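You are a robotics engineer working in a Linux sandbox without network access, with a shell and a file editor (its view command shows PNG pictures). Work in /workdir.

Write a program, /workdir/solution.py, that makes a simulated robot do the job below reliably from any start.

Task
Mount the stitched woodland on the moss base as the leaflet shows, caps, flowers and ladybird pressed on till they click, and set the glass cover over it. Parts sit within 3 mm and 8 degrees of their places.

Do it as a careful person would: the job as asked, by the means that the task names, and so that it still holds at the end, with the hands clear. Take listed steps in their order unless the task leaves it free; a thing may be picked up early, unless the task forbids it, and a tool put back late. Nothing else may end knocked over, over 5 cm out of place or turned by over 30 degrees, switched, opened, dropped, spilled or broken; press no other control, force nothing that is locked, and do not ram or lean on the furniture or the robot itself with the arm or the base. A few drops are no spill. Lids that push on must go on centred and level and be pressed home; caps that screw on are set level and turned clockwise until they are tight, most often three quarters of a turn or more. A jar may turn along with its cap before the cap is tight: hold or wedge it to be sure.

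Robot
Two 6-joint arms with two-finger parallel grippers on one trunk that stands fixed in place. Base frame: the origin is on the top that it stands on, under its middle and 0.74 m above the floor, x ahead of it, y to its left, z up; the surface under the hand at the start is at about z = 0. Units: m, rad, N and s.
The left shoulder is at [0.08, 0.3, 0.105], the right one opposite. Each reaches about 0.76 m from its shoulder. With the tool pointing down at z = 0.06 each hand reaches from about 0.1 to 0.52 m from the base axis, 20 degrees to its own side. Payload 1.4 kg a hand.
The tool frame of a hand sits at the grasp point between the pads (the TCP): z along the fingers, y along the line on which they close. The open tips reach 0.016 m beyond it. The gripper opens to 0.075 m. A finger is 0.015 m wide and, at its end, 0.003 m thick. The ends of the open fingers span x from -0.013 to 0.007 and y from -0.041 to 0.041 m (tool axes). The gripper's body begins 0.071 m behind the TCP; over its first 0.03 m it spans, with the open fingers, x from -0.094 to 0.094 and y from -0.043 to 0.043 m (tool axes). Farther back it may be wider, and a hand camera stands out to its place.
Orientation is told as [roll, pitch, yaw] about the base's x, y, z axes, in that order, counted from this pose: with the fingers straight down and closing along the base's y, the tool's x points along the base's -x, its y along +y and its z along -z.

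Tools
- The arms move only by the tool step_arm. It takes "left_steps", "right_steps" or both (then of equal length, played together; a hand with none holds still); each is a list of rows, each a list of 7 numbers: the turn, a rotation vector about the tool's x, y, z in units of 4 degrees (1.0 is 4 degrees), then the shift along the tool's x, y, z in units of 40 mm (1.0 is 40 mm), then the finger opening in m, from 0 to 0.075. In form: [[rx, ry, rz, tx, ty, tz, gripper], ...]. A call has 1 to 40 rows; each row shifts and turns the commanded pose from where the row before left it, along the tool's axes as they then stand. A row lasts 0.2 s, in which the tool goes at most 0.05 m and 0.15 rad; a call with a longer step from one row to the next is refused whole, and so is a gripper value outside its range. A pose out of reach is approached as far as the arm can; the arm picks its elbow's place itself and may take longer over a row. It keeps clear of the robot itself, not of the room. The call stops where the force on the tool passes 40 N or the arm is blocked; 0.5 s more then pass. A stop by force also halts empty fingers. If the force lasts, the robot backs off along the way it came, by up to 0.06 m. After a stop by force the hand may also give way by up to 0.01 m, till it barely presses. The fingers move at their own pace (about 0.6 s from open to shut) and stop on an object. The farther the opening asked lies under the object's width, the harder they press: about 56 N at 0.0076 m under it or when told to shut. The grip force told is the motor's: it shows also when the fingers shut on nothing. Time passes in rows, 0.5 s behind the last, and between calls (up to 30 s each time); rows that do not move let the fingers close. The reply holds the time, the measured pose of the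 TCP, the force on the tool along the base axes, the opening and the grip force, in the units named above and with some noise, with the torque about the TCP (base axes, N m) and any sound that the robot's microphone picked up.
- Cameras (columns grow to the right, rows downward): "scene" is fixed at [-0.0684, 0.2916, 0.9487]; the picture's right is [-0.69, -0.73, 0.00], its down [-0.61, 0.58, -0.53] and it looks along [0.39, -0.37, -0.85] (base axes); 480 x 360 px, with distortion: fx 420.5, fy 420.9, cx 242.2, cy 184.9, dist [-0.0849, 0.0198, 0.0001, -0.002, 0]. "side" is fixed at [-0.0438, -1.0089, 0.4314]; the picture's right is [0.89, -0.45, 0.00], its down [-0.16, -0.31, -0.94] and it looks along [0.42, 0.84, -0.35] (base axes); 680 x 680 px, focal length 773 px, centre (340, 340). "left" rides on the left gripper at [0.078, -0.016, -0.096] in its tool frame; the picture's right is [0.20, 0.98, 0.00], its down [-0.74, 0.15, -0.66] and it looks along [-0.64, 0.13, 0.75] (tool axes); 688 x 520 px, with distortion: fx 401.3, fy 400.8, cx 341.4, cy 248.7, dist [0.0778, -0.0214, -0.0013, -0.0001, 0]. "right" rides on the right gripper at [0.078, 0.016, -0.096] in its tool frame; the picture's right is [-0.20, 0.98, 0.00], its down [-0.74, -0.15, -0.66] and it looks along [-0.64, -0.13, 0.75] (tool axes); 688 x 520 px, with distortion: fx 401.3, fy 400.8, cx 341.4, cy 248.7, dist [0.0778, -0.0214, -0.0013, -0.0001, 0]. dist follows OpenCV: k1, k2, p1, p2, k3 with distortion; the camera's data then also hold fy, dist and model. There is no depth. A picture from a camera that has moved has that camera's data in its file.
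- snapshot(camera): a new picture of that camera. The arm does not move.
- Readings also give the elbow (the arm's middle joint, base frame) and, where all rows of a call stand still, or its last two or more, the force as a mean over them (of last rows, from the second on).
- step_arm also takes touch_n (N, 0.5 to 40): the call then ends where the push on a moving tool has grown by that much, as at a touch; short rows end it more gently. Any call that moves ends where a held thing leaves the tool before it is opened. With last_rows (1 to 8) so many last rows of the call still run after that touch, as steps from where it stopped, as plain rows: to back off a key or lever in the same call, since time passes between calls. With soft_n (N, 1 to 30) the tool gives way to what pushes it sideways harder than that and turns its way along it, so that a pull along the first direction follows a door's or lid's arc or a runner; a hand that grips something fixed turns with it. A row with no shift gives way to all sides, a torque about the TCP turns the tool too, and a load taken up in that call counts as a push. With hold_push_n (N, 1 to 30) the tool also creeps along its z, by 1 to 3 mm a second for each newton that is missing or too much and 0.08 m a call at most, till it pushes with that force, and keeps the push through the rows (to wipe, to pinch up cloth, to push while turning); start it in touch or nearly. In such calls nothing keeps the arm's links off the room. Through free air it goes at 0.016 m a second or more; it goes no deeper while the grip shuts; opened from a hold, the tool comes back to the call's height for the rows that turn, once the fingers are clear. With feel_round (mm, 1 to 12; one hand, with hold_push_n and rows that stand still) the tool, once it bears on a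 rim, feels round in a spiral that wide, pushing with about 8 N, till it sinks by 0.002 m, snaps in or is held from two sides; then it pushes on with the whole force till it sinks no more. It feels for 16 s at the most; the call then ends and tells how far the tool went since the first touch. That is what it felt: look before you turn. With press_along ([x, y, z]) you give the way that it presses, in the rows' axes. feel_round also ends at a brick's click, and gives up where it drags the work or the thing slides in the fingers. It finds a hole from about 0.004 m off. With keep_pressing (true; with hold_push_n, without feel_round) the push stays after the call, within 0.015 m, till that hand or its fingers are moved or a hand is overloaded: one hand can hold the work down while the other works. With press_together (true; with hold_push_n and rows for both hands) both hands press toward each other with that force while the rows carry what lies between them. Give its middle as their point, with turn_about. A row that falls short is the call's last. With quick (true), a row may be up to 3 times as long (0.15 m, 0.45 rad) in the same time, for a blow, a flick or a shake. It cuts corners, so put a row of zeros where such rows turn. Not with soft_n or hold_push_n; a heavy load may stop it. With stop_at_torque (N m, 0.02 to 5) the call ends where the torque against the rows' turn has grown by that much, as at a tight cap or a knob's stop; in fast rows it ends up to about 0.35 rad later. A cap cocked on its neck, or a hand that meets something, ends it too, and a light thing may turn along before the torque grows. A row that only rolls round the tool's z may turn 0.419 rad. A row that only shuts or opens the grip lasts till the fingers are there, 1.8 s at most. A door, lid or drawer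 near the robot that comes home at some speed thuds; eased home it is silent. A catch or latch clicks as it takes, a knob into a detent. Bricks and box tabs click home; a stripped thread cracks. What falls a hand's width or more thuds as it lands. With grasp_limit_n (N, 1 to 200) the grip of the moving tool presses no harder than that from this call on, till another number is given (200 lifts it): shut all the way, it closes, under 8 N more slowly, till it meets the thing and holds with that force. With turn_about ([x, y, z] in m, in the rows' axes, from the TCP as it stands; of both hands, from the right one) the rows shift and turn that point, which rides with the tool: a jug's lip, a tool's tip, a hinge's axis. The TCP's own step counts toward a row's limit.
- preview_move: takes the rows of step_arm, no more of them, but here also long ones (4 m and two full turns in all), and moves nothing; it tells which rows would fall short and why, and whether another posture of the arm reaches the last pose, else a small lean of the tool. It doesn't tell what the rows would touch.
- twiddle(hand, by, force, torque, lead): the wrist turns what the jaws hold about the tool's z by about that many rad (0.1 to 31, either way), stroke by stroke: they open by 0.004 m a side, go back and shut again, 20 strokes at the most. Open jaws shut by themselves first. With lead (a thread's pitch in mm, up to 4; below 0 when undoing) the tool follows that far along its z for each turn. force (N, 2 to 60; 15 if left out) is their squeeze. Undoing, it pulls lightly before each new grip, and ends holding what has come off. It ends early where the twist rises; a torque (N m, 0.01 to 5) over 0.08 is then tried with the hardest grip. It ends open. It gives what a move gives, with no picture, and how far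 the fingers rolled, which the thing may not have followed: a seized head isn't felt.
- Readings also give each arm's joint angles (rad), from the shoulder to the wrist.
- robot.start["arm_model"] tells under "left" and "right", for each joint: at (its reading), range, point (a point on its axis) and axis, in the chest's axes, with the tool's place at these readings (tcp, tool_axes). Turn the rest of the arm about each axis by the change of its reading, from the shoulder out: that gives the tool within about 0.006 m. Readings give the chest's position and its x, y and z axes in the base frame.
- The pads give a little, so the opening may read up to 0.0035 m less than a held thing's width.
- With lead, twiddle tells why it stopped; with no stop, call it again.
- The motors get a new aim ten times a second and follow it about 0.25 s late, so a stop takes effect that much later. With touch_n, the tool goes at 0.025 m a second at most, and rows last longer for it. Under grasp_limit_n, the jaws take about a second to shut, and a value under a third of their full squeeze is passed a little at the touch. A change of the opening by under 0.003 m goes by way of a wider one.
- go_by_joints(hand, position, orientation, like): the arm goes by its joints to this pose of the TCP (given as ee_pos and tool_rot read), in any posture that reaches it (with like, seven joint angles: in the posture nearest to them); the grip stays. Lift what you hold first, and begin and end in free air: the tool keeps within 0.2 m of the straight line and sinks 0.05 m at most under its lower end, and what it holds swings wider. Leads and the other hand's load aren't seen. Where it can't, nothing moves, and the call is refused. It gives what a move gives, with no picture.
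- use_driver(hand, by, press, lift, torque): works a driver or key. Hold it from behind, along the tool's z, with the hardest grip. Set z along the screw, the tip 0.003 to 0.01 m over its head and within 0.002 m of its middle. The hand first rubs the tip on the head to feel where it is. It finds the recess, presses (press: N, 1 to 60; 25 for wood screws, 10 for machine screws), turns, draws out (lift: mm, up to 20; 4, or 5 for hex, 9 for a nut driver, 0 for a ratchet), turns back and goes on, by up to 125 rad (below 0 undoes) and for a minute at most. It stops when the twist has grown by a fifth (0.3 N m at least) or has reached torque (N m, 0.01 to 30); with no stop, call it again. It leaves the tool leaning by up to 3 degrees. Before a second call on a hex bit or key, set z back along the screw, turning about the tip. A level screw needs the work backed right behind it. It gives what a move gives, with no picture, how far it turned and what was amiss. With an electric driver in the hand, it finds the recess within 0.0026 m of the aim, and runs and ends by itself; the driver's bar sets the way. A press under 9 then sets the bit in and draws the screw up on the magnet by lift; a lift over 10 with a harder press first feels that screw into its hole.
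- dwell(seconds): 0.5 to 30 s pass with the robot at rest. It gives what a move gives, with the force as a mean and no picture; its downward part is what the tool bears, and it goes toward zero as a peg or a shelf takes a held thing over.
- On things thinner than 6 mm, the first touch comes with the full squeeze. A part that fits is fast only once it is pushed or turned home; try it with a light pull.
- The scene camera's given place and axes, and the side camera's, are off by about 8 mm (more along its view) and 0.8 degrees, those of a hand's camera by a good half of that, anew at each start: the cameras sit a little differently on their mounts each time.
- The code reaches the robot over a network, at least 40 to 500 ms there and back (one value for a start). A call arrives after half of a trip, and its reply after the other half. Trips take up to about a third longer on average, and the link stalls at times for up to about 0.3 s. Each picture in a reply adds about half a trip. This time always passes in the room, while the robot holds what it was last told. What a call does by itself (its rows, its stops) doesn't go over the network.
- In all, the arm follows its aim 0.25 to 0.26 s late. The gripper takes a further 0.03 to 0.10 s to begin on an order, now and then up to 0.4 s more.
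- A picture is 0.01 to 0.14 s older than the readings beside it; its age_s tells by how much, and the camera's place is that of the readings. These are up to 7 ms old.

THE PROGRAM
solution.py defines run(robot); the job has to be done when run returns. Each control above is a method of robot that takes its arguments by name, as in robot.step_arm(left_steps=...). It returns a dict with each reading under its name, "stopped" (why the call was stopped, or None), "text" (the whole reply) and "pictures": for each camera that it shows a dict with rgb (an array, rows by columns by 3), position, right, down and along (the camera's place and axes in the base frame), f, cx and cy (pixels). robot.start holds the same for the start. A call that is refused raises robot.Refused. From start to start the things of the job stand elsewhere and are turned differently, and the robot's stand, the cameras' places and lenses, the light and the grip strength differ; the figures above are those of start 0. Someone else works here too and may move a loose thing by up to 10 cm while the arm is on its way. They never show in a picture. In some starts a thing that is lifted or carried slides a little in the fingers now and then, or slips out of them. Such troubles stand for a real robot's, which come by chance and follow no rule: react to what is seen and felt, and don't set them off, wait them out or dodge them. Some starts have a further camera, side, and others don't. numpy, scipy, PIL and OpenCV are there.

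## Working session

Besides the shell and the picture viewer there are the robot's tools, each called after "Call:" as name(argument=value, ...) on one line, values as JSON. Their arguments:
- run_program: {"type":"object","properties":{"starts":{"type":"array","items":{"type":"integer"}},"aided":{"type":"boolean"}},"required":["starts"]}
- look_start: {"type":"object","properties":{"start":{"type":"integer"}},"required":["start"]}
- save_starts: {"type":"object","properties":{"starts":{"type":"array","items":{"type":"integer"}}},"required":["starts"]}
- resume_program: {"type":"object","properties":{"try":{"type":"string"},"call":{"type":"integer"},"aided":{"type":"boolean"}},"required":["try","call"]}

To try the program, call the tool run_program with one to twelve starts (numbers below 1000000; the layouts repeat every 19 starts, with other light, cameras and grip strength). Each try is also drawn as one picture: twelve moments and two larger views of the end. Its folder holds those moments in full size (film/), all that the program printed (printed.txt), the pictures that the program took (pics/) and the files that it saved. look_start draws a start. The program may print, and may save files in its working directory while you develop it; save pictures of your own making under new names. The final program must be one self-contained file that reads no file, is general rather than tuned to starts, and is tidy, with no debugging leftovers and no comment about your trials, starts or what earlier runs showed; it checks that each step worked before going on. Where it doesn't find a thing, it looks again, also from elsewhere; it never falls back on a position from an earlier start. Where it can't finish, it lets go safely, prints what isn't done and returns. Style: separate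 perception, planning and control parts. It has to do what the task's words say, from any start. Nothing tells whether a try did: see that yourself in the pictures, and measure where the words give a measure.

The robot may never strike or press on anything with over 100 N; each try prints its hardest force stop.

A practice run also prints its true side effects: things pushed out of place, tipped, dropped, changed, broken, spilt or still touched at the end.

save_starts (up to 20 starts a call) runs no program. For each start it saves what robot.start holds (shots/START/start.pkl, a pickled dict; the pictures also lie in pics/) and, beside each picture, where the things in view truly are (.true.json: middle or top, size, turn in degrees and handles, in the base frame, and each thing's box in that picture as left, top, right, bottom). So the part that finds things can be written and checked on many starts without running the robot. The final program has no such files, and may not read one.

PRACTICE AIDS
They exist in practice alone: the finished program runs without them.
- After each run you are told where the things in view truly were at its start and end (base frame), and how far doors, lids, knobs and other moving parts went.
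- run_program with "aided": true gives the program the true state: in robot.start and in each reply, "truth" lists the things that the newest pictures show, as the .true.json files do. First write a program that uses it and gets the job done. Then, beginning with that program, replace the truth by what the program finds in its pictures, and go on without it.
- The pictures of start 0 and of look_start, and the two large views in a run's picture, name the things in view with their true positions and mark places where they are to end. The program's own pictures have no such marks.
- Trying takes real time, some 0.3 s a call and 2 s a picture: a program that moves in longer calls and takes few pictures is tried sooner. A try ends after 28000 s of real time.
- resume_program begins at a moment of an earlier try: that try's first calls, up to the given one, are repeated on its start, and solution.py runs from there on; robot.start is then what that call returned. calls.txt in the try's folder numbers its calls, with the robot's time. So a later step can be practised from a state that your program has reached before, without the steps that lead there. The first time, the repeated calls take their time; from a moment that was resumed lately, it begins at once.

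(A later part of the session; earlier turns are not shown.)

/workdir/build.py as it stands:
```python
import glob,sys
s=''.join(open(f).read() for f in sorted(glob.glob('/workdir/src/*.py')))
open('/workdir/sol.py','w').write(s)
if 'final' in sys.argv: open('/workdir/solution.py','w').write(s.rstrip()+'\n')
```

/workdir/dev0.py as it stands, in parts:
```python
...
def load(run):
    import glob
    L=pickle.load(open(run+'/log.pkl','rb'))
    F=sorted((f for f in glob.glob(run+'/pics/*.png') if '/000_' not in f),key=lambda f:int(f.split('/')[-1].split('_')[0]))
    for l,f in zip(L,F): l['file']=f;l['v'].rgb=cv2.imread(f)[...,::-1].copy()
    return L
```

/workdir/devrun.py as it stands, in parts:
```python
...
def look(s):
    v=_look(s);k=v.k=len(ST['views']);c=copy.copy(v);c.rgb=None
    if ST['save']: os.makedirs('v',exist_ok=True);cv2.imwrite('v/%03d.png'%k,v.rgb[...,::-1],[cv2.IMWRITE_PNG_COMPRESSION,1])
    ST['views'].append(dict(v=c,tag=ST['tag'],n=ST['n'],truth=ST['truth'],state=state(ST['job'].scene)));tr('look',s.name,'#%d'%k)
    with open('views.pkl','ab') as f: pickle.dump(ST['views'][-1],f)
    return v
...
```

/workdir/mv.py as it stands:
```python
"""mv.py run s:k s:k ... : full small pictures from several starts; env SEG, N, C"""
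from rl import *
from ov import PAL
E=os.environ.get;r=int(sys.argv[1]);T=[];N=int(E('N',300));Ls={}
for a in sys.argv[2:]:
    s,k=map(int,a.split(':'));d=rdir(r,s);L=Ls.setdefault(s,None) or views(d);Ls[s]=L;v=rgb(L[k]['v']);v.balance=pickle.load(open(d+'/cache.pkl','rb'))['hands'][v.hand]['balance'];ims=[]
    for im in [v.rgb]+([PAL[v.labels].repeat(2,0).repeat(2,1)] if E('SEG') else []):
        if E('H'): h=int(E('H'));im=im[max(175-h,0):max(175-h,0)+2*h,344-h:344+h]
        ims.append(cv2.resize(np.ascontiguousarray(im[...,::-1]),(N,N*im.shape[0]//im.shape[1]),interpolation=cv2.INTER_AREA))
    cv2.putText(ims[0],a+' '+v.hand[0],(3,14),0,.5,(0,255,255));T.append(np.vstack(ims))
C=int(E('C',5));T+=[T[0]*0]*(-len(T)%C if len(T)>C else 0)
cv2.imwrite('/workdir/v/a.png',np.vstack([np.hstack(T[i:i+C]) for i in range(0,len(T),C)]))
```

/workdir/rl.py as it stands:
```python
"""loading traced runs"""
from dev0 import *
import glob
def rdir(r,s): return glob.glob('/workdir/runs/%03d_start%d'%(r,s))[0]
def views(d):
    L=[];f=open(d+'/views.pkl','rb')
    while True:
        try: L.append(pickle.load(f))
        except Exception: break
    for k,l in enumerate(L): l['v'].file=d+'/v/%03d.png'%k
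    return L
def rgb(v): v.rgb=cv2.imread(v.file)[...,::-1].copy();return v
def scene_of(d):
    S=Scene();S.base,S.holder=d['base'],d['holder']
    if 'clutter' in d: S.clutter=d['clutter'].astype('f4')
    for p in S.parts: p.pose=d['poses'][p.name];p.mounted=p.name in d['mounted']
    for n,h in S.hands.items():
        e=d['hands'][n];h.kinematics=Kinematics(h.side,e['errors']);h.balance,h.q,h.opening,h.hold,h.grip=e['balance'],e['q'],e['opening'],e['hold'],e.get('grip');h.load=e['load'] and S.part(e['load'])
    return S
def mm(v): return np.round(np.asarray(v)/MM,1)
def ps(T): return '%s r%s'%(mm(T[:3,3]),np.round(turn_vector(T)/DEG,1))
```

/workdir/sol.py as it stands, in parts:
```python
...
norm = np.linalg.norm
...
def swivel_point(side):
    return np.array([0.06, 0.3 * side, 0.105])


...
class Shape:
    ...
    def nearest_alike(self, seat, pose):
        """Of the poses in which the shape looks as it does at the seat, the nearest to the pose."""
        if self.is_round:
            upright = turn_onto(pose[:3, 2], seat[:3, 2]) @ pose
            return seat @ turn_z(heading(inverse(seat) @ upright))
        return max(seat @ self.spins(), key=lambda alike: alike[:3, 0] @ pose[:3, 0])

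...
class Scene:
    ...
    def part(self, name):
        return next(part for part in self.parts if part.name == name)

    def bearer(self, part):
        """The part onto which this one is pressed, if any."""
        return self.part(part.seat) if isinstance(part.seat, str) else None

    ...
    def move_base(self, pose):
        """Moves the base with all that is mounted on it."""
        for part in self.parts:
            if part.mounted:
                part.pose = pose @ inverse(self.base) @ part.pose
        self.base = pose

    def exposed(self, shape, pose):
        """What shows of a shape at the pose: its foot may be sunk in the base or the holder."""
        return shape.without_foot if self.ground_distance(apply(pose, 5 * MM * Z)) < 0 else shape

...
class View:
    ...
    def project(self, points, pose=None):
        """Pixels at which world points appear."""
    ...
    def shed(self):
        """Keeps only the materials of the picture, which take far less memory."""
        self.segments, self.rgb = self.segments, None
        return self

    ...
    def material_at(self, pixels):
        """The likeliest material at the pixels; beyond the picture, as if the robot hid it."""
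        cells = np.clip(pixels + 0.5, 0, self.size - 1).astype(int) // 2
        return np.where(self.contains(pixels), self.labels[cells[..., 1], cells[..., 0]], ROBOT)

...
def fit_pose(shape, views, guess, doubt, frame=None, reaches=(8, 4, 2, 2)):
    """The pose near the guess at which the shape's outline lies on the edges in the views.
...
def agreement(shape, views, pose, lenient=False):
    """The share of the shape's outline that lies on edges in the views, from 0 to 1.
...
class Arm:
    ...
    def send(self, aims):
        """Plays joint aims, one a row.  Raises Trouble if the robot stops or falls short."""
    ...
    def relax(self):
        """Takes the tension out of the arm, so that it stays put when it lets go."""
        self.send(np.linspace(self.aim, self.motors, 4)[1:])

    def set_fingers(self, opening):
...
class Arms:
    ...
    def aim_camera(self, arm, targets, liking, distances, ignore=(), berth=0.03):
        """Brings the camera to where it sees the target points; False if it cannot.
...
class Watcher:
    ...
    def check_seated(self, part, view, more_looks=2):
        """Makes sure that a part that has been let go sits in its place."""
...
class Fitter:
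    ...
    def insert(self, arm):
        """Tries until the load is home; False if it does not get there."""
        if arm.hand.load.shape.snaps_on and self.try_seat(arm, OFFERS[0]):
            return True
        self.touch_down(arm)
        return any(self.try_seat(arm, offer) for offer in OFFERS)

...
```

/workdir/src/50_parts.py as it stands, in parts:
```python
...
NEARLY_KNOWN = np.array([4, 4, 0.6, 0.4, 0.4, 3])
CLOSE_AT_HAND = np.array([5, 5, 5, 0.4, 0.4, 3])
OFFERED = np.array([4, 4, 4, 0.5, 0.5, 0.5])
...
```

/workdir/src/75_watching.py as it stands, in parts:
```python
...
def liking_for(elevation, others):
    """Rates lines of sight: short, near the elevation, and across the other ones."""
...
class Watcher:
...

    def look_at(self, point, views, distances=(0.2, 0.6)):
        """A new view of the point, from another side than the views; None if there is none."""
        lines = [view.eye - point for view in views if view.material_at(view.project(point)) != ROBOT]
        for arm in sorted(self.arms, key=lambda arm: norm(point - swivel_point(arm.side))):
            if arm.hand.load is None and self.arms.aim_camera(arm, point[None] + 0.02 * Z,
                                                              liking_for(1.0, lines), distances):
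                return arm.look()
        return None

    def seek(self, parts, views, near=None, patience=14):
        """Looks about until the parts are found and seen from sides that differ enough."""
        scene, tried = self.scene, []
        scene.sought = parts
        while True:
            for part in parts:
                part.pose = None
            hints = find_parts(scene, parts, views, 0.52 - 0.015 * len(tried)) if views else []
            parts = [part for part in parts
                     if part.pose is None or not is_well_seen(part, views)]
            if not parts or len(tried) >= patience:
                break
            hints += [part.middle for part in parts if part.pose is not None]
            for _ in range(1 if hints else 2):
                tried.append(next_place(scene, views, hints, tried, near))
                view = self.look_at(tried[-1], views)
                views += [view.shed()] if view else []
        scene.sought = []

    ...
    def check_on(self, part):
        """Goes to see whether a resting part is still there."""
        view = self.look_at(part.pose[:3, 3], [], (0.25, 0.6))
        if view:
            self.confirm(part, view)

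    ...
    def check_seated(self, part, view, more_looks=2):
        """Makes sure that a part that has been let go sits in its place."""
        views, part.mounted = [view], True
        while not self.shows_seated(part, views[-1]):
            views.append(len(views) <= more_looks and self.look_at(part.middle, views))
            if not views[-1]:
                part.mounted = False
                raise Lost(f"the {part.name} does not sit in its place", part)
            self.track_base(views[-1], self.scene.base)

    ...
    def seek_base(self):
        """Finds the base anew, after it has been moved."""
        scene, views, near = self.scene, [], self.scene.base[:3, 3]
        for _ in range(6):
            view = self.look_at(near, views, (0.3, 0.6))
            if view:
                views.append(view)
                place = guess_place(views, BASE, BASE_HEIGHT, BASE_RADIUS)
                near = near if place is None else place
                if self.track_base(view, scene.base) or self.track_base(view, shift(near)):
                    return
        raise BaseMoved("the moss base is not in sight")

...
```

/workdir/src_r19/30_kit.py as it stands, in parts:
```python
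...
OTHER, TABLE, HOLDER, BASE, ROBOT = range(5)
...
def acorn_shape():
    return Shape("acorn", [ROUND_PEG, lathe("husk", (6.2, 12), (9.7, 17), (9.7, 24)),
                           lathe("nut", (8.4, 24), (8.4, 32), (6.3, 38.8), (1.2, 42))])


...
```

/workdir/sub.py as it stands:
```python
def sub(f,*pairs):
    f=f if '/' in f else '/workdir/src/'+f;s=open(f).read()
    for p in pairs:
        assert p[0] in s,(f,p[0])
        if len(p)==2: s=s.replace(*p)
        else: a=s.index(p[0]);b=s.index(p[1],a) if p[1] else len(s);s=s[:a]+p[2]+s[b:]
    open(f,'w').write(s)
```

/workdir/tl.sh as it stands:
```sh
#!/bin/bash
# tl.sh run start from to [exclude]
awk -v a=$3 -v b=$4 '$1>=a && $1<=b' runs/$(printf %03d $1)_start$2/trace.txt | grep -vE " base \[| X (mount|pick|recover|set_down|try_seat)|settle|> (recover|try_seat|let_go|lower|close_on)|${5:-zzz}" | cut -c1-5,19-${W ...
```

```bash
cd /workdir; ls -la --time-style=full-iso runs/021_start40/v/000.png runs/021_start40/end.pkl runs/021_start45/v/000.png runs/021_start45/end.pkl | cut -c30-; grep -n -A22 "> mount ('.*', 'inner acorn')" runs/021_start40/trace.txt | cut -c5-150; grep -n -A32 "> mount ('.*', 'short fern')" runs/021_start45/trace.txt | head -36 | cut -c5-170
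```

```text
156 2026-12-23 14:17:32.300860375 +0000 runs/021_start40/end.pkl
674 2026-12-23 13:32:59.328980415 +0000 runs/021_start40/v/000.png
048 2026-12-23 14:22:25.928847188 +0000 runs/021_start45/end.pkl
120 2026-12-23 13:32:59.368980413 +0000 runs/021_start45/v/000.png
  97  239.2    36  > mount ('left', 'inner acorn')
  99  251.6    36   travel left [-0.74  0.37  1.6   1.12 -0.18 -1.77] miss [ 2.1 -0.  -0.2]
  99  251.6    36   > touch_down 
 100  251.6    36    look left #42
 100  251.6    37    base [-0.9 -2.   1.6] r[ 0.1  0.2 -0. ]
 100  251.6    37    glance_at_base off [-0.2  3.2 23.9] 
 100  251.6    37    measure_load 0.71/0.71 hold [-0.7  0.8  0.3] r[0.  0.1 0. ] off [-0.3  3.2 23.9] T [ 1.9  2.6 28. ] tilt 1
 101  254.0    37    glide miss [ 0.1  0.  -0.4] F[ 3.3 -2.7 -0.1] w17.9  off [-1.9 -3.6 17.6]
 102  254.0    37    look left #43
 102  254.0    37    base [-0.2  0.1 -0.1] r[0.1 0.  0. ]
 102  254.0    37    glance_at_base off [-2.8 -4.1 17.5] T [-0.  -5.4 22. ] tilt 0
 102  254.0    37    measure_load 0.70/0.70 hold [-0.8  0.8  0.3] r[0.  0.2 0. ] off [-2.9 -4.1 17.5] T [-0.  -5.4 22. ] tilt 0
 103  256.2    37    settle miss [ 0.3 -0.  -0.3]
 104  259.0    37    dip 17.7 F[-0.1  2.3  4. ] w17.9 off [-2.9 -4.8  7.6]
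 105  260.4    37    relax off [-3.  -4.6  8.1]
 106  260.4    37    look left #44
 106  260.4    37    base [-0.5  0.4  0.3] r[-0. -0.  0.]
 106  260.4    37    glance_at_base off [-3.4 -5.9  7.9] T [-1.  -6.5 12. ] tilt 1
 106  260.4    37    correct_by_touch hold [ 1.6  0.3 -3.5] r[0.  0.2 0. ] off [-1.6 -6.2 12. ]
 107  262.9    37    dip -6.0 F[ 2.  -0.5 -1. ] w17.9 off [-0.3 -4.7 16.1]
 107  262.9    37   > try_seat [0. 0.]
 108  262.9    37    look left #45
 108  262.9    38    base [ 0.  -0.1 -0.3] r[0.  0.1 0. ]
 429 1015.7   110  > mount ('left', 'short fern')
 430 1024.0   110   travel right [-0.8  -0.3   1.35  1.3  -0.   -0.  ] miss [ 1.   1.4 -1.2]
 431 1030.4   110   travel left [-0.94  0.81  0.8   1.2  -0.15  0.49] miss [ 1.3  1.5 -0.3]
 431 1030.4   110   > touch_down 
 432 1030.4   110    look left #136
 432 1030.4   110    base [ 0.7 -1.6  2.4] r[ 0.4 -1.  -0.2]
 432 1030.4   110    glance_at_base off [-2.4  3.6 22.3] 
 432 1030.4   110    measure_load 0.64/0.64 hold [-0.6  1.  -1.4] r[-0.2 -2.1  1. ] off [ 2.8  5.1 23.3] T [-2.6  4.4 28.5] tilt 1
 433 1033.1   110    glide miss [ 0.1 -0.8 -0.1] F[-5.8  7.  -2.8] w4.2  off [ 1.5  5.5 17.8]
 434 1033.1   110    look left #137
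 434 1033.1   110    base [-0.  0. -0.] r[-0.   0.1 -0. ]
 434 1033.1   110    glance_at_base off [ 0.9  6.  18.2] T [-2.5  5.4 23.5] tilt 2
 434 1033.1   110    measure_load 0.69/0.69 hold [-0.4  0.9 -1.4] r[-0.2 -3.1  1.1] off [ 1.4  6.  18.1] T [-2.5  5.4 23.5] tilt 2
 437 1038.9   110    settle miss [ 0.2 -0.1 -1. ]
 438 1041.6   110    dip 17.0 F[-1.1  1.   4.6] w4.2 off [0.9 5.1 6.4]
 439 1043.1   110    relax off [1.2 5.2 7. ]
 440 1043.1   110    look left #138
 440 1043.1   110    base [0.  0.1 0.4] r[-0.2 -0.1  0.1]
 440 1043.1   110    glance_at_base off [0.7 5.5 6.8] T [-2.5  5.4 12.5] tilt 3
 440 1043.1   110    correct_by_touch hold [ 2.4  0.  -7.2] r[-0.2 -3.1  1.1] off [-3.7  4.6 11.5]
 441 1045.7   110    dip -6.0 F[ 5.2 -5.3  1.9] w4.2 off [-2.2  4.7 20.5]
 441 1045.7   110   > try_seat [0. 0.]
 442 1045.7   111    look left #139
 442 1045.7   111    base [-0.  -0.   0.1] r[ 0.1 -0.1  0. ]
 442 1045.7   111    glance_at_base off [-2.6  5.1 20.2] T [-2.5  5.4 21.5] tilt 2
 442 1045.7   111    measure_load 0.62/0.62 hold [ 2.4 -0.3 -7.2] r[-0.8 -3.1  1.1] off [-2.6  5.1 20.2] T [-2.5  5.4 21.5] tilt 2
 443 1048.4   111    glide miss [ 0.9 -0.1  0.3] F[-4.5  7.6 -2.7] w4.2  off [ 0.7  1.1 16.3]
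 444 1048.4   111    look left #140
 444 1048.4   111    base [ 0.3 -0.1 -0.5] r[-0.   0.  -0.2]
 444 1048.4   111    glance_at_base off [-0.6  1.4 17. ] T [ 0.2  2.2 17.5] tilt 3
 444 1048.4   111    measure_load 0.44/0.62 hold [ 2.4 -0.3 -7.2] r[-0.8 -3.1  1.1] off [-0.6  1.4 17. ] T [ 0.2  2.2 17.5] tilt 3
 447 1054.6   111    settle miss [-0.3  0.  -0.3]
 448 1057.1   111    dip 12.7 F[-4.   6.1 -0.2] w4.2 off [0.7 0.4 9.3]
```

```bash
cd /workdir && cat > t_hz.py <<'E'
"""believed minus true height at first measurement over seat; direct picks only"""
import re,glob,sys,collections,numpy as np
for r in sys.argv[1:]:
  D=collections.defaultdict(list)
  for d in sorted(glob.glob('runs/%03d_start*'%int(r))):
    try: L=open(d+'/trace.txt').read().splitlines()
    except: continue
    want=None;ho=False;cz=0
    for l in L:
        if '> pick' in l: ho=False
        if '> hand_over' in l: ho=True
        if m:=re.search(r'confirm.*? \[(.*?)\]',l): cz=float(m.group(1).split()[2])
        if m:=re.search(r"> mount \('\w+', '(.*)'\)",l): want=m.group(1).split()[-1]+'*'*ho
        if want and (m:=re.search(r'measure_load.*off \[(.*?)\] T \[(.*?)\]',l)):
            D[want].append((float(m.group(1).split()[2])-float(m.group(2).split()[2]),cz));want=None
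  for k,v in sorted(D.items()):
    v=np.array(v);print(r,k,len(v),'err %.1f+-%.1f'%(np.median(v[:,0]),v[:,0].clip(-9,9).std()),'confirm dz %.1f+-%.1f'%(v[:,1].mean(),v[:,1].std()),v.round().T.tolist() if len(v)<7 else '')
E
python3 t_hz.py 19 21; W=150 ./tl.sh 21 40 360 400 "travel\|look" | head -50
```

```text
19 acorn 19 err -1.1+-2.2 confirm dz -0.5+-0.5 
19 acorn* 3 err -0.7+-1.9 confirm dz -0.4+-0.5 [[-0.0, -1.0, -5.0], [0.0, -1.0, -1.0]]
19 cap 28 err -0.7+-0.7 confirm dz -0.3+-0.4 
19 fern 1 err -0.9+-0.0 confirm dz -0.2+-0.0 [[-1.0], [-0.0]]
19 fern* 20 err -2.1+-3.2 confirm dz 0.1+-0.5 
19 flower 11 err -0.3+-0.7 confirm dz -0.2+-0.2 
19 snail 8 err -0.9+-1.4 confirm dz 0.0+-0.2 
19 snail* 4 err -0.5+-2.7 confirm dz -0.1+-0.3 [[-5.0, -2.0, 1.0, 2.0], [0.0, -0.0, -0.0, 0.0]]
19 stalk 30 err -0.6+-2.3 confirm dz -0.2+-0.4 
19 stalk* 3 err -0.8+-1.1 confirm dz -0.2+-0.0 [[-2.0, 0.0, -1.0], [-0.0, -0.0, -0.0]]
19 stem 21 err -1.1+-2.7 confirm dz -0.4+-0.8 
19 stem* 2 err -0.2+-1.4 confirm dz -0.6+-0.0 [[-2.0, 1.0], [-1.0, -1.0]]
21 acorn 3 err -4.1+-0.3 confirm dz -1.1+-0.9 [[-4.0, -4.0, -4.0], [-1.0, -0.0, -2.0]]
21 acorn* 1 err -1.4+-0.0 confirm dz 0.6+-0.0 [[-1.0], [1.0]]
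21 cap 6 err -0.4+-0.8 confirm dz -1.0+-1.6 [[-0.0, 1.0, 0.0, -1.0, -1.0, -2.0], [-4.0, -0.0, 2.0, -1.0, -1.0, -1.0]]
21 fern* 4 err -6.2+-1.4 confirm dz 3.1+-1.1 [[-4.0, -8.0, -7.0, -5.0], [4.0, 2.0, 2.0, 4.0]]
21 flower 2 err 0.2+-0.2 confirm dz 0.6+-0.4 [[0.0, 0.0], [0.0, 1.0]]
21 snail 1 err -5.1+-0.0 confirm dz -3.4+-0.0 [[-5.0], [-3.0]]
21 snail* 1 err -5.9+-0.0 confirm dz -0.3+-0.0 [[-6.0], [-0.0]]
21 stalk 6 err -0.5+-1.1 confirm dz 1.5+-1.3 [[-0.0, 0.0, -1.0, 1.0, -3.0, -0.0], [2.0, 2.0, 1.0, 2.0, -1.0, 2.0]]
21 stem 4 err -1.9+-0.7 confirm dz 0.6+-0.4 [[-2.0, -2.0, -0.0, -2.0], [1.0, 1.0, 0.0, 0.0]]
 367 glide miss [0.6 -0.3 -1.6] F[-0.4 -2.8 -3.1] w17.1 
 367 X close_on Lost the left hand did not get hold of the short fern
 367 X hand_over Lost the left hand did not get hold of the short fern
 367 PRINT Setback: the left hand did not get hold of the short fern.
 368 plan short fern cost 11.4 right 20/21/48 takers
 368 > hand_over right
 369 travel right [0.69 -0.11 2.34 -0.21 0.27 -1.41] miss [-1.6 2.2 0.7]
 371 travel left [-0.34 0.28 1.52 0.85 -1.01 0.51] miss [-0.2 1. -0.8]
 372 look left #111
 373 look right #112
 373 measure_load 0.30/0.30 hold [5.5 2.6 11.7] r[-4.5 22.2 -4.4] T [-60.2 37.4 108.5] tilt 92
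 374 glide miss [0.4 2.9 0.6] F[0.5 1.3 1.7] w21.0 
 381 glide miss [0.7 -0. -0.4] F[-4.8 -0.4 -2.8] w17.1 
 381 X close_on Lost the left hand did not get hold of the short fern
 381 X hand_over Lost the left hand did not get hold of the short fern
 381 PRINT Setback: the left hand did not get hold of the short fern.
 382 plan short fern cost 11.4 right 20/21/48 takers
 382 > hand_over right
 383 travel left [0.8 -0.3 1.35 1.3 0. 0. ] miss [2.1 -0.4 -2. ]
 384 travel right [0.71 0.28 1.99 -0.22 0.95 -1.37] miss [-0.5 -1.1 -1.8]
 386 travel left [-0.12 -0.23 2.01 0.79 -0.7 0.06] miss [-0.3 0.5 2.4]
 387 look left #113
 388 look right #114
 388 measure_load 0.32/0.32 hold [7.2 2.5 11.7] r[-4. 22.2 -2.9] T [-195.9 2.5 86.5] tilt 110
 389 glide miss [-0.5 6.5 1.3] F[-1. 5.2 3.7] w21.0 
 398 glide miss [-0.1 -0.2 -2. ] F[-0.7 -1.1 -1.9] w17.1 
 398 X close_on Lost the left hand did not get hold of the short fern
 398 X hand_over Lost the left hand did not get hold of the short fern
 398 PRINT Setback: the left hand did not get hold of the short fern.
 399 > put_away right
 399 > set_down right
 399 > set_down right
```

```bash
cd /workdir && W=165 ./tl.sh 21 45 448 470 | head -50; python3 mv.py 21 40:109 40:110 40:112 45:142 45:143 45:144
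```

```text
 448 dip 12.7 F[-4. 6.1 -0.2] w4.2 off [0.7 0.4 9.3]
 449 press 13 F[-1.3 0.7 13.2] w4.2 off [0.1 0.3 -1.4] 
 450 relax off [1.4 1. 1.4]
 451 look left #141
 451 glance_at_base off [1.7 0.2 1. ] T [3.2 1.9 1.5] tilt 4
 452 press 23 F[-2.5 3.1 23.1] w4.4 off [-0.5 -4.4 -5.2] 
 452 = True
 453 relax off [2.9 -2.2 0.6]
 454 seated True short fern 0.47 [0. 0. -0.] r[0. 0. 0.] T [2. -0. 1.5] tilt 0
 455 look left #142
 455 glance_at_base 
 455 > check_seated 
 456 travel right [-0.44 -0.47 2.27 1.2 1.02 1.44] miss [0.7 -2.6 0.4]
 457 look right #143
 458 travel right [-0.42 -0.17 2.08 1.35 1.03 0.89] miss [-0.9 -2.4 -1.7]
 459 look right #144
 459 X check_seated Lost the short fern does not sit in its place
 459 PRINT Setback: the short fern does not sit in its place.
 459 > seek ['short fern']
 460 travel right [-0.25 -0.76 2.6 0.83 0.85 1.37] miss [0.7 0. 1.1]
 461 look right #145
 462 travel right [-0.48 -0.79 2.44 1.09 0.98 0.52] miss [-0.5 0.4 -0.6]
 463 look right #146
 464 travel left [-0.76 0.45 1.21 1.27 -0.05 -0.03] miss [0.9 -1.8 -1. ]
 465 look left #147
 466 travel right [0.72 -0.48 2.25 0.87 0.21 1.34] miss [1. -0.9 0.4]
 467 look right #148
 468 travel right [0.99 -0.41 2.35 0.65 -0.52 -1.71] miss [-1.1 1.4 0.8]
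 469 look right #149
 469 = [('short fern', '[351.9 -101.4 25. ] r[0.8 -1. -85.9]')]
 469 seated True short fern 0.00 [-1.4 1.6 0.9] r[0.8 -0.3 -1.8] T [2. -0. 1.5] tilt 0
 469 plan short stem cost 2.3 left 13/37/10 pick 
 469 > pick ('left', 'short stem', '[150.1 372.5 -1.8] r[0.1 -0.1 2.9]')
```

```bash
cd /workdir && cat mv.py; W=165 ./tl.sh 21 40 340 362 "travel" | head -40; grep -n "^ 45[5-9]" runs/021_start45/trace.txt | grep "base\|NOM" | cut -c1-100
```

```text
"""mv.py run s:k s:k ... : full small pictures from several starts; env SEG, N, C"""
from rl import *
from ov import PAL
E=os.environ.get;r=int(sys.argv[1]);T=[];N=int(E('N',300));Ls={}
for a in sys.argv[2:]:
    s,k=map(int,a.split(':'));d=rdir(r,s);L=Ls.setdefault(s,None) or views(d);Ls[s]=L;v=rgb(L[k]['v']);v.balance=pickle.load(open(d+'/cache.pkl','rb'))['hands'][v.hand]['balance'];ims=[]
    for im in [v.rgb]+([PAL[v.labels].repeat(2,0).repeat(2,1)] if E('SEG') else []):
        if E('H'): h=int(E('H'));im=im[max(175-h,0):max(175-h,0)+2*h,344-h:344+h]
        ims.append(cv2.resize(np.ascontiguousarray(im[...,::-1]),(N,N*im.shape[0]//im.shape[1]),interpolation=cv2.INTER_AREA))
    cv2.putText(ims[0],a+' '+v.hand[0],(3,14),0,.5,(0,255,255));T.append(np.vstack(ims))
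C=int(E('C',5));T+=[T[0]*0]*(-len(T)%C if len(T)>C else 0)
cv2.imwrite('/workdir/v/a.png',np.vstack([np.hstack(T[i:i+C]) for i in range(0,len(T),C)]))
 340 seated True tall fern 0.77 [0. 0. -0.] r[0. 0. 0.] T [0.4 0.2 1.5] tilt 0
 341 look right #105
 341 glance_at_base 
 341 > check_seated 
 341 seated True tall fern 0.70 [-2.1 0.4 -1.5] r[-0.7 -2.2 -0.6] T [0.4 0.2 1.5] tilt 0
 341 plan short fern cost 19.7 right 20/17/70 pick takers
 341 > pick ('right', 'short fern', '[440.7 -32. 6.9] r[85.9 44.7 38.6]')
 344 look right #106
 344 confirm short fern 0.70 [6. -0.1 -0.3] r[0.1 -0. -0.5]
 345 glide miss [0.8 -1.7 8.4] F[1.1 -0.6 6.4] w28.3 
 346 look right #107
 346 reach_round d [-2. 2.4 1.9] 0.57
 350 = F[1. 0.2 0.3] w20.2
 351 glide miss [-1.2 -0.3 -4. ] F[-2.7 -0.3 -2. ] w19.9 
 352 look right #108
 352 measure_load 0.23/0.23 hold [6.2 1.8 11.6] r[-5.2 22.6 -5.5] T [-6.6 93.8 -34.5] tilt 93
 352 plan short fern cost 11.5 right 20/20/47 takers
 352 > hand_over right
 356 look left #109
 357 look right #110
 357 measure_load 0.32/0.32 hold [4.9 2. 11.7] r[-4.8 22.1 -5.2] T tilt 90
 358 glide miss [-1.8 2.9 -1.1] F[-1.5 4. 2.9] w21.6 
724: 455 1067.9   112   base [ 0.8 -1.9  0.1] r[ 0.1  0.1 -0.2]
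725: 455 1067.9   112   glance_at_base  
729: 457 1074.3   112    base [1.3 1.6 1.1] r[0.5 0.5 0.4]
732: 459 1077.8   113    base [-0.5 -1.  -1. ] r[-0.3  0.3 -0. ]
```

View /workdir/v/a.png

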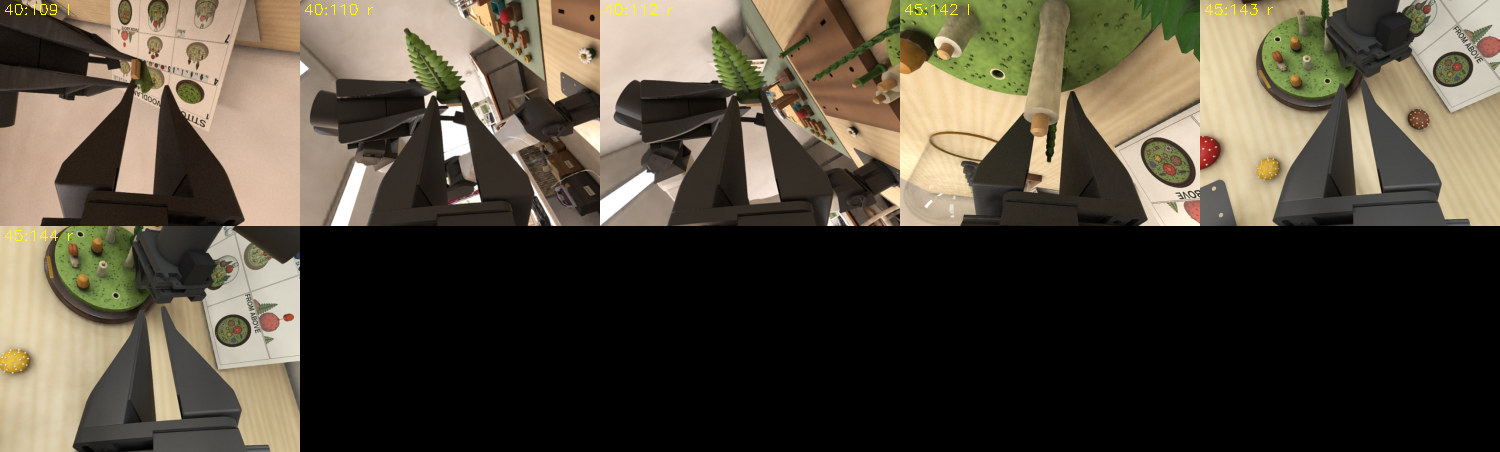

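```bash
cd /workdir && cat > t_bias.py <<'E'
"""scale bias from check_seated views"""
from rl import *
import collections
if not os.path.exists('tmp/cs_views.pkl'):
    R=[]
    for d in sorted(glob.glob('runs/019_start*')+glob.glob('runs/021_start*')):
        if not os.path.exists(d+'/views.pkl'): continue
        L=views(d);T=open(d+'/trace.txt').read()
        for m in re.finditer(r'look \w+ #(\d+)\n.* base \[.*\n.*\n.*> check_seated.*\n.*seated True (.*?) [01]\.\d\d',T):
            k=int(m.group(1))
            if m.group(2) in('cover','ladybird'): continue
            S=scene_of(L[k]['state']);S.move_base(L[k+1]['state']['base']);p=S.part(m.group(2));v=rgb(L[k]['v']).shed()
            b=S.bearer(p)
            if b: b.pose=S.seat(b)
            R.append((p.name,p.shape.nearest_alike(S.seat(p),p.pose),v,d[-2:]))
    pickle.dump(R,open('tmp/cs_views.pkl','wb'))
R=pickle.load(open('tmp/cs_views.pkl','rb'));S=Scene();D=collections.defaultdict(list)
for n,seat,v,s in R:
    sh=S.part(n).shape.without_foot;pose=fit_pose(sh,[v],seat,CLOSE_AT_HAND)
    if agreement(sh,[v],pose)>.45: D[n if sh.kind in('cap','fern','flower') else sh.kind].append((pose-seat)[2,3]/MM)
for k,v in D.items(): print(k,len(v),'%.1f +- %.1f'%(np.mean(v),np.std(v)))
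E
timeout 550 python3 t_bias.py
```

```text
Traceback (most recent call last):
  File "/workdir/t_bias.py", line 12, in <module>
    S=scene_of(L[k]['state']);S.move_base(L[k+1]['state']['base']);p=S.part(m.group(2));v=rgb(L[k]['v']).shed()
                                          ~^^^^^
IndexError: list index out of range
```

```bash
cd /workdir && sed -i "s/if m.group(2) in('cover','ladybird'): continue/if m.group(2) in('cover','ladybird') or k+1>=len(L): continue/" t_bias.py && timeout 550 python3 t_bias.py
```

```text
acorn 24 -1.2 +- 0.9
snail 12 1.3 +- 1.2
stalk 35 0.1 +- 0.8
tall fern 11 -3.3 +- 1.4
stem 25 -0.8 +- 1.2
yellow cap 12 -1.0 +- 0.6
white flower 12 3.1 +- 3.5
brown cap 12 -1.4 +- 1.0
blue flower 11 0.1 +- 1.3
red cap 10 -2.3 +- 0.6
short fern 7 -4.5 +- 3.4
```

```bash
cd /workdir && cat > t_bias2.py <<'E'
"""true height offset at picks vs single-view estimate"""
from rl import *
import collections
if not os.path.exists('tmp/pk_views.pkl'):
  R=[]
  for d in sorted(sum([glob.glob('runs/%03d_start*'%int(r)) for r in sys.argv[1:]],[])):
    if not os.path.exists(d+'/views.pkl'): continue
    L=views(d);want=None;ok=False
    for l in open(d+'/trace.txt').read().splitlines():
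        if m:=re.search(r'look \w+ #(\d+)',l): k=int(m.group(1))
        if '> pick' in l: ok=True;kc=None
        if '> hand_over' in l or 'Setback' in l: ok=False
        if m:=re.search(r'confirm.*? \[(.*?)\]',l): cz=float(m.group(1).split()[2]);kc=k
        if m:=re.search(r'reach_round d \[(.*?)\]',l): cz+=float(m.group(1).split()[2])
        if m:=re.search(r"> mount \('\w+', '(.*)'\)",l): want=ok and m.group(1)
        if want and (m:=re.search(r'measure_load.*off \[(.*?)\] T \[(.*?)\]',l)):
            S=scene_of(L[kc]['state']);p=S.part(want);err=float(m.group(1).split()[2])-float(m.group(2).split()[2])
            R.append((want,p.pose,S.exposed(p.shape,p.pose) is p.shape,rgb(L[kc]['v']).shed(),cz-err,d[5:]));want=None
  pickle.dump(R,open('tmp/pk_views.pkl','wb'))
R=pickle.load(open('tmp/pk_views.pkl','rb'));S=Scene();D=collections.defaultdict(list)
for n,pose,full,v,true,d in R:
    sh=S.part(n).shape;sh=sh if full else sh.without_foot
    D[sh.kind].append([np.clip((fit_pose(sh,[v],pose,CLOSE_AT_HAND*[1,1,z,1,1,1])-pose)[2,3]/MM-true,-9,9) for z in(.01,.3,.5,1)])
for k,v in D.items(): print(k,len(v),np.mean(v,0).round(1),np.std(v,0).round(1),'range',np.min(v,0).round(),np.max(v,0).round())
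E
timeout 550 python3 t_bias2.py 19 21
```

```text
acorn 21 [-0.9 -2.4 -3.  -3.7] [2.5 1.7 1.4 1.4] range [-5. -6. -7. -8.] [ 4.  2. -0. -1.]
snail 9 [-1.  -1.4 -1.9 -2.6] [1.5 1.1 1.6 2.3] range [-4. -3. -4. -6.] [2. 1. 1. 2.]
stalk 33 [-0.5 -0.7 -0.8 -0.7] [2.2 1.5 1.5 1.6] range [-4. -4. -3. -4.] [4. 3. 3. 4.]
stem 23 [-0.5 -1.1 -1.2 -1.4] [2.3 1.3 1.2 1.2] range [-3. -3. -3. -4.] [6. 2. 2. 1.]
cap 34 [-0.9 -1.7 -1.9 -2.1] [1.8 1.  0.9 0.9] range [-5. -4. -3. -3.] [3. 1. 1. 1.]
flower 13 [ 0.1 -0.1 -0.1  0. ] [2.2 1.6 1.5 1.6] range [-4. -3. -2. -2.] [4. 3. 3. 3.]
fern 1 [-0.7 -1.9 -3.5 -8.2] [0. 0. 0. 0.] range [-1. -2. -3. -8.] [-1. -2. -3. -8.]
```

```bash
cd /workdir && cat > tmp/e.py <<'E'
import sys;sys.path.insert(0,'/workdir')
from sub import sub
sub('30_kit.py',('(6.2, 12), (9.7, 17), (9.7, 24)','(6.0, 12), (9.5, 17), (9.5, 24)'),('(8.4, 24), (8.4, 32), (6.3, 38.8)','(8.2, 24), (8.2, 32), (6.1, 38.8)'))
sub('50_parts.py',('CLOSE_AT_HAND = np.array([5, 5, 5,','CLOSE_AT_HAND = np.array([5, 5, 2,'))
sub('75_watching.py',
('''    def look_at(self''','''    def seek(self''','''    def look_at(self, point, views, parts, distances=(0.2, 0.6)):
        """A new view of the point, from another side than the views; None if there is none.

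        The parts are those that are looked for, and so do not count as being in the way.
        """
        lines = [view.eye - point for view in views if view.material_at(view.project(point)) != ROBOT]
        for arm in sorted(self.arms, key=lambda arm: norm(point - swivel_point(arm.side))):
            if arm.hand.load is None and self.arms.aim_camera(
                    arm, point[None] + 0.02 * Z, liking_for(1.0, lines), distances, parts):
                return arm.look()
        return None

'''),
('self.look_at(tried[-1], views)','self.look_at(tried[-1], views, parts)'),
('self.look_at(part.pose[:3, 3], [], (0.25, 0.6))','self.look_at(part.pose[:3, 3], [], [part], (0.25, 0.6))'),
('self.look_at(part.middle, views))','self.look_at(part.pose[:3, 3], views, [part]))'),
('self.look_at(near, views, (0.3, 0.6))','self.look_at(near, views, scene.parts, (0.3, 0.6))'),
)
E
python3 tmp/e.py && python3 build.py && python3 t_bias2.py | head -3; python3 t_bias.py | head -1; W=165 ./tl.sh 21 40 650 662 "travel" | head -30
```

```text
acorn 21 [-0.9 -1.1 -1.3 -1.4] [2.5 2.2 1.9 1.4] range [-5. -5. -5. -5.] [4. 4. 3. 2.]
snail 9 [-1.  -1.1 -1.2 -1.6] [1.5 1.4 1.2 1.3] range [-4. -3. -3. -3.] [2. 1. 0. 1.]
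stalk 33 [-0.5 -0.6 -0.7 -0.8] [2.2 1.9 1.6 1.4] range [-4. -4. -4. -4.] [4. 4. 3. 3.]
acorn 24 0.7 +- 0.6
 650 glide miss [-0.4 0.2 -0.1] F[2.2 -6.2 2.6] w50.4 off [-0.6 -0.2 10.9]
 651 look left #178
 651 glance_at_base off [-1.3 -1. 10. ] T [-1.4 -1.5 9.5] tilt 1
 651 measure_load 0.67/0.67 hold [-0.3 0.3 -0.6] r[0. -0.2 0. ] off [-1.3 -1. 9.9] T [-1.4 -1.5 9.5] tilt 1
 655 dip 12.1 F[-0.3 2.9 1.1] w50.4 off [-1.1 1.2 6.3]
 656 press 13 F[-0.6 0. 13.5] w50.4 off [1.1 0.8 3.5] 
 657 press 23 F[-0.7 0.7 22.7] w50.4 off [1.9 0.3 -1.2] 
 658 !! step_arm stopped in row 1 (left hand): the force on the tool passed its limit at 40 N (the readings are from after the stop); the commanded p
 658 PRINT Setback: stopped in row 1 (left hand): the force on the tool passed its limit at 40 N (the readings are from after the stop); the commanded 
 660 relax off [3.5 -1. 0.3]
 661 dip -6.0 F[1.6 -2.7 -0.1] w50.1 off [3.5 -1.3 0.1]
 661 is_stuck True
 662 press 23 F[-0.1 -0.3 25.4] w50.1 off [-1.3 -3.5 -9.5] CLICKED
```

```bash
cd /workdir && cat > tmp/e.py <<'E'
import sys;sys.path.insert(0,'/workdir')
from sub import sub
sub('70_arm.py',('''        self.send(np.linspace(self.aim, self.motors, 4)[1:])
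''','''        with suppress(Trouble):                      # a stop by force does so too
            self.send(np.linspace(self.aim, self.motors, 4)[1:])
'''))
E
grep -c "a stop by force does so too" src/70_arm.py || python3 tmp/e.py; python3 build.py && grep -n "look_at(" sol.py && python3 -c "import devrun" && cat solution.py && rm -f STOP
```

```text
0
2610:    def look_at(self, point, views, parts, distances=(0.2, 0.6)):
2637:                view = self.look_at(tried[-1], views, parts)
2666:        view = self.look_at(part.pose[:3, 3], [], [part], (0.25, 0.6))
2688:            views.append(len(views) <= more_looks and self.look_at(part.pose[:3, 3], views, [part]))
2709:            view = self.look_at(near, views, scene.parts, (0.3, 0.6))
import sys;sys.path.insert(0,'/workdir')
from devrun import *
def run(robot): wrap_run(robot,cached=True,cap=120)
```

```bash
cd /workdir && sed -i 's/cap=120/cap=150/' wrapper.py && cp wrapper.py solution.py && ls runs | tail -3
```

```text
020_start45
021_start40
021_start45
```

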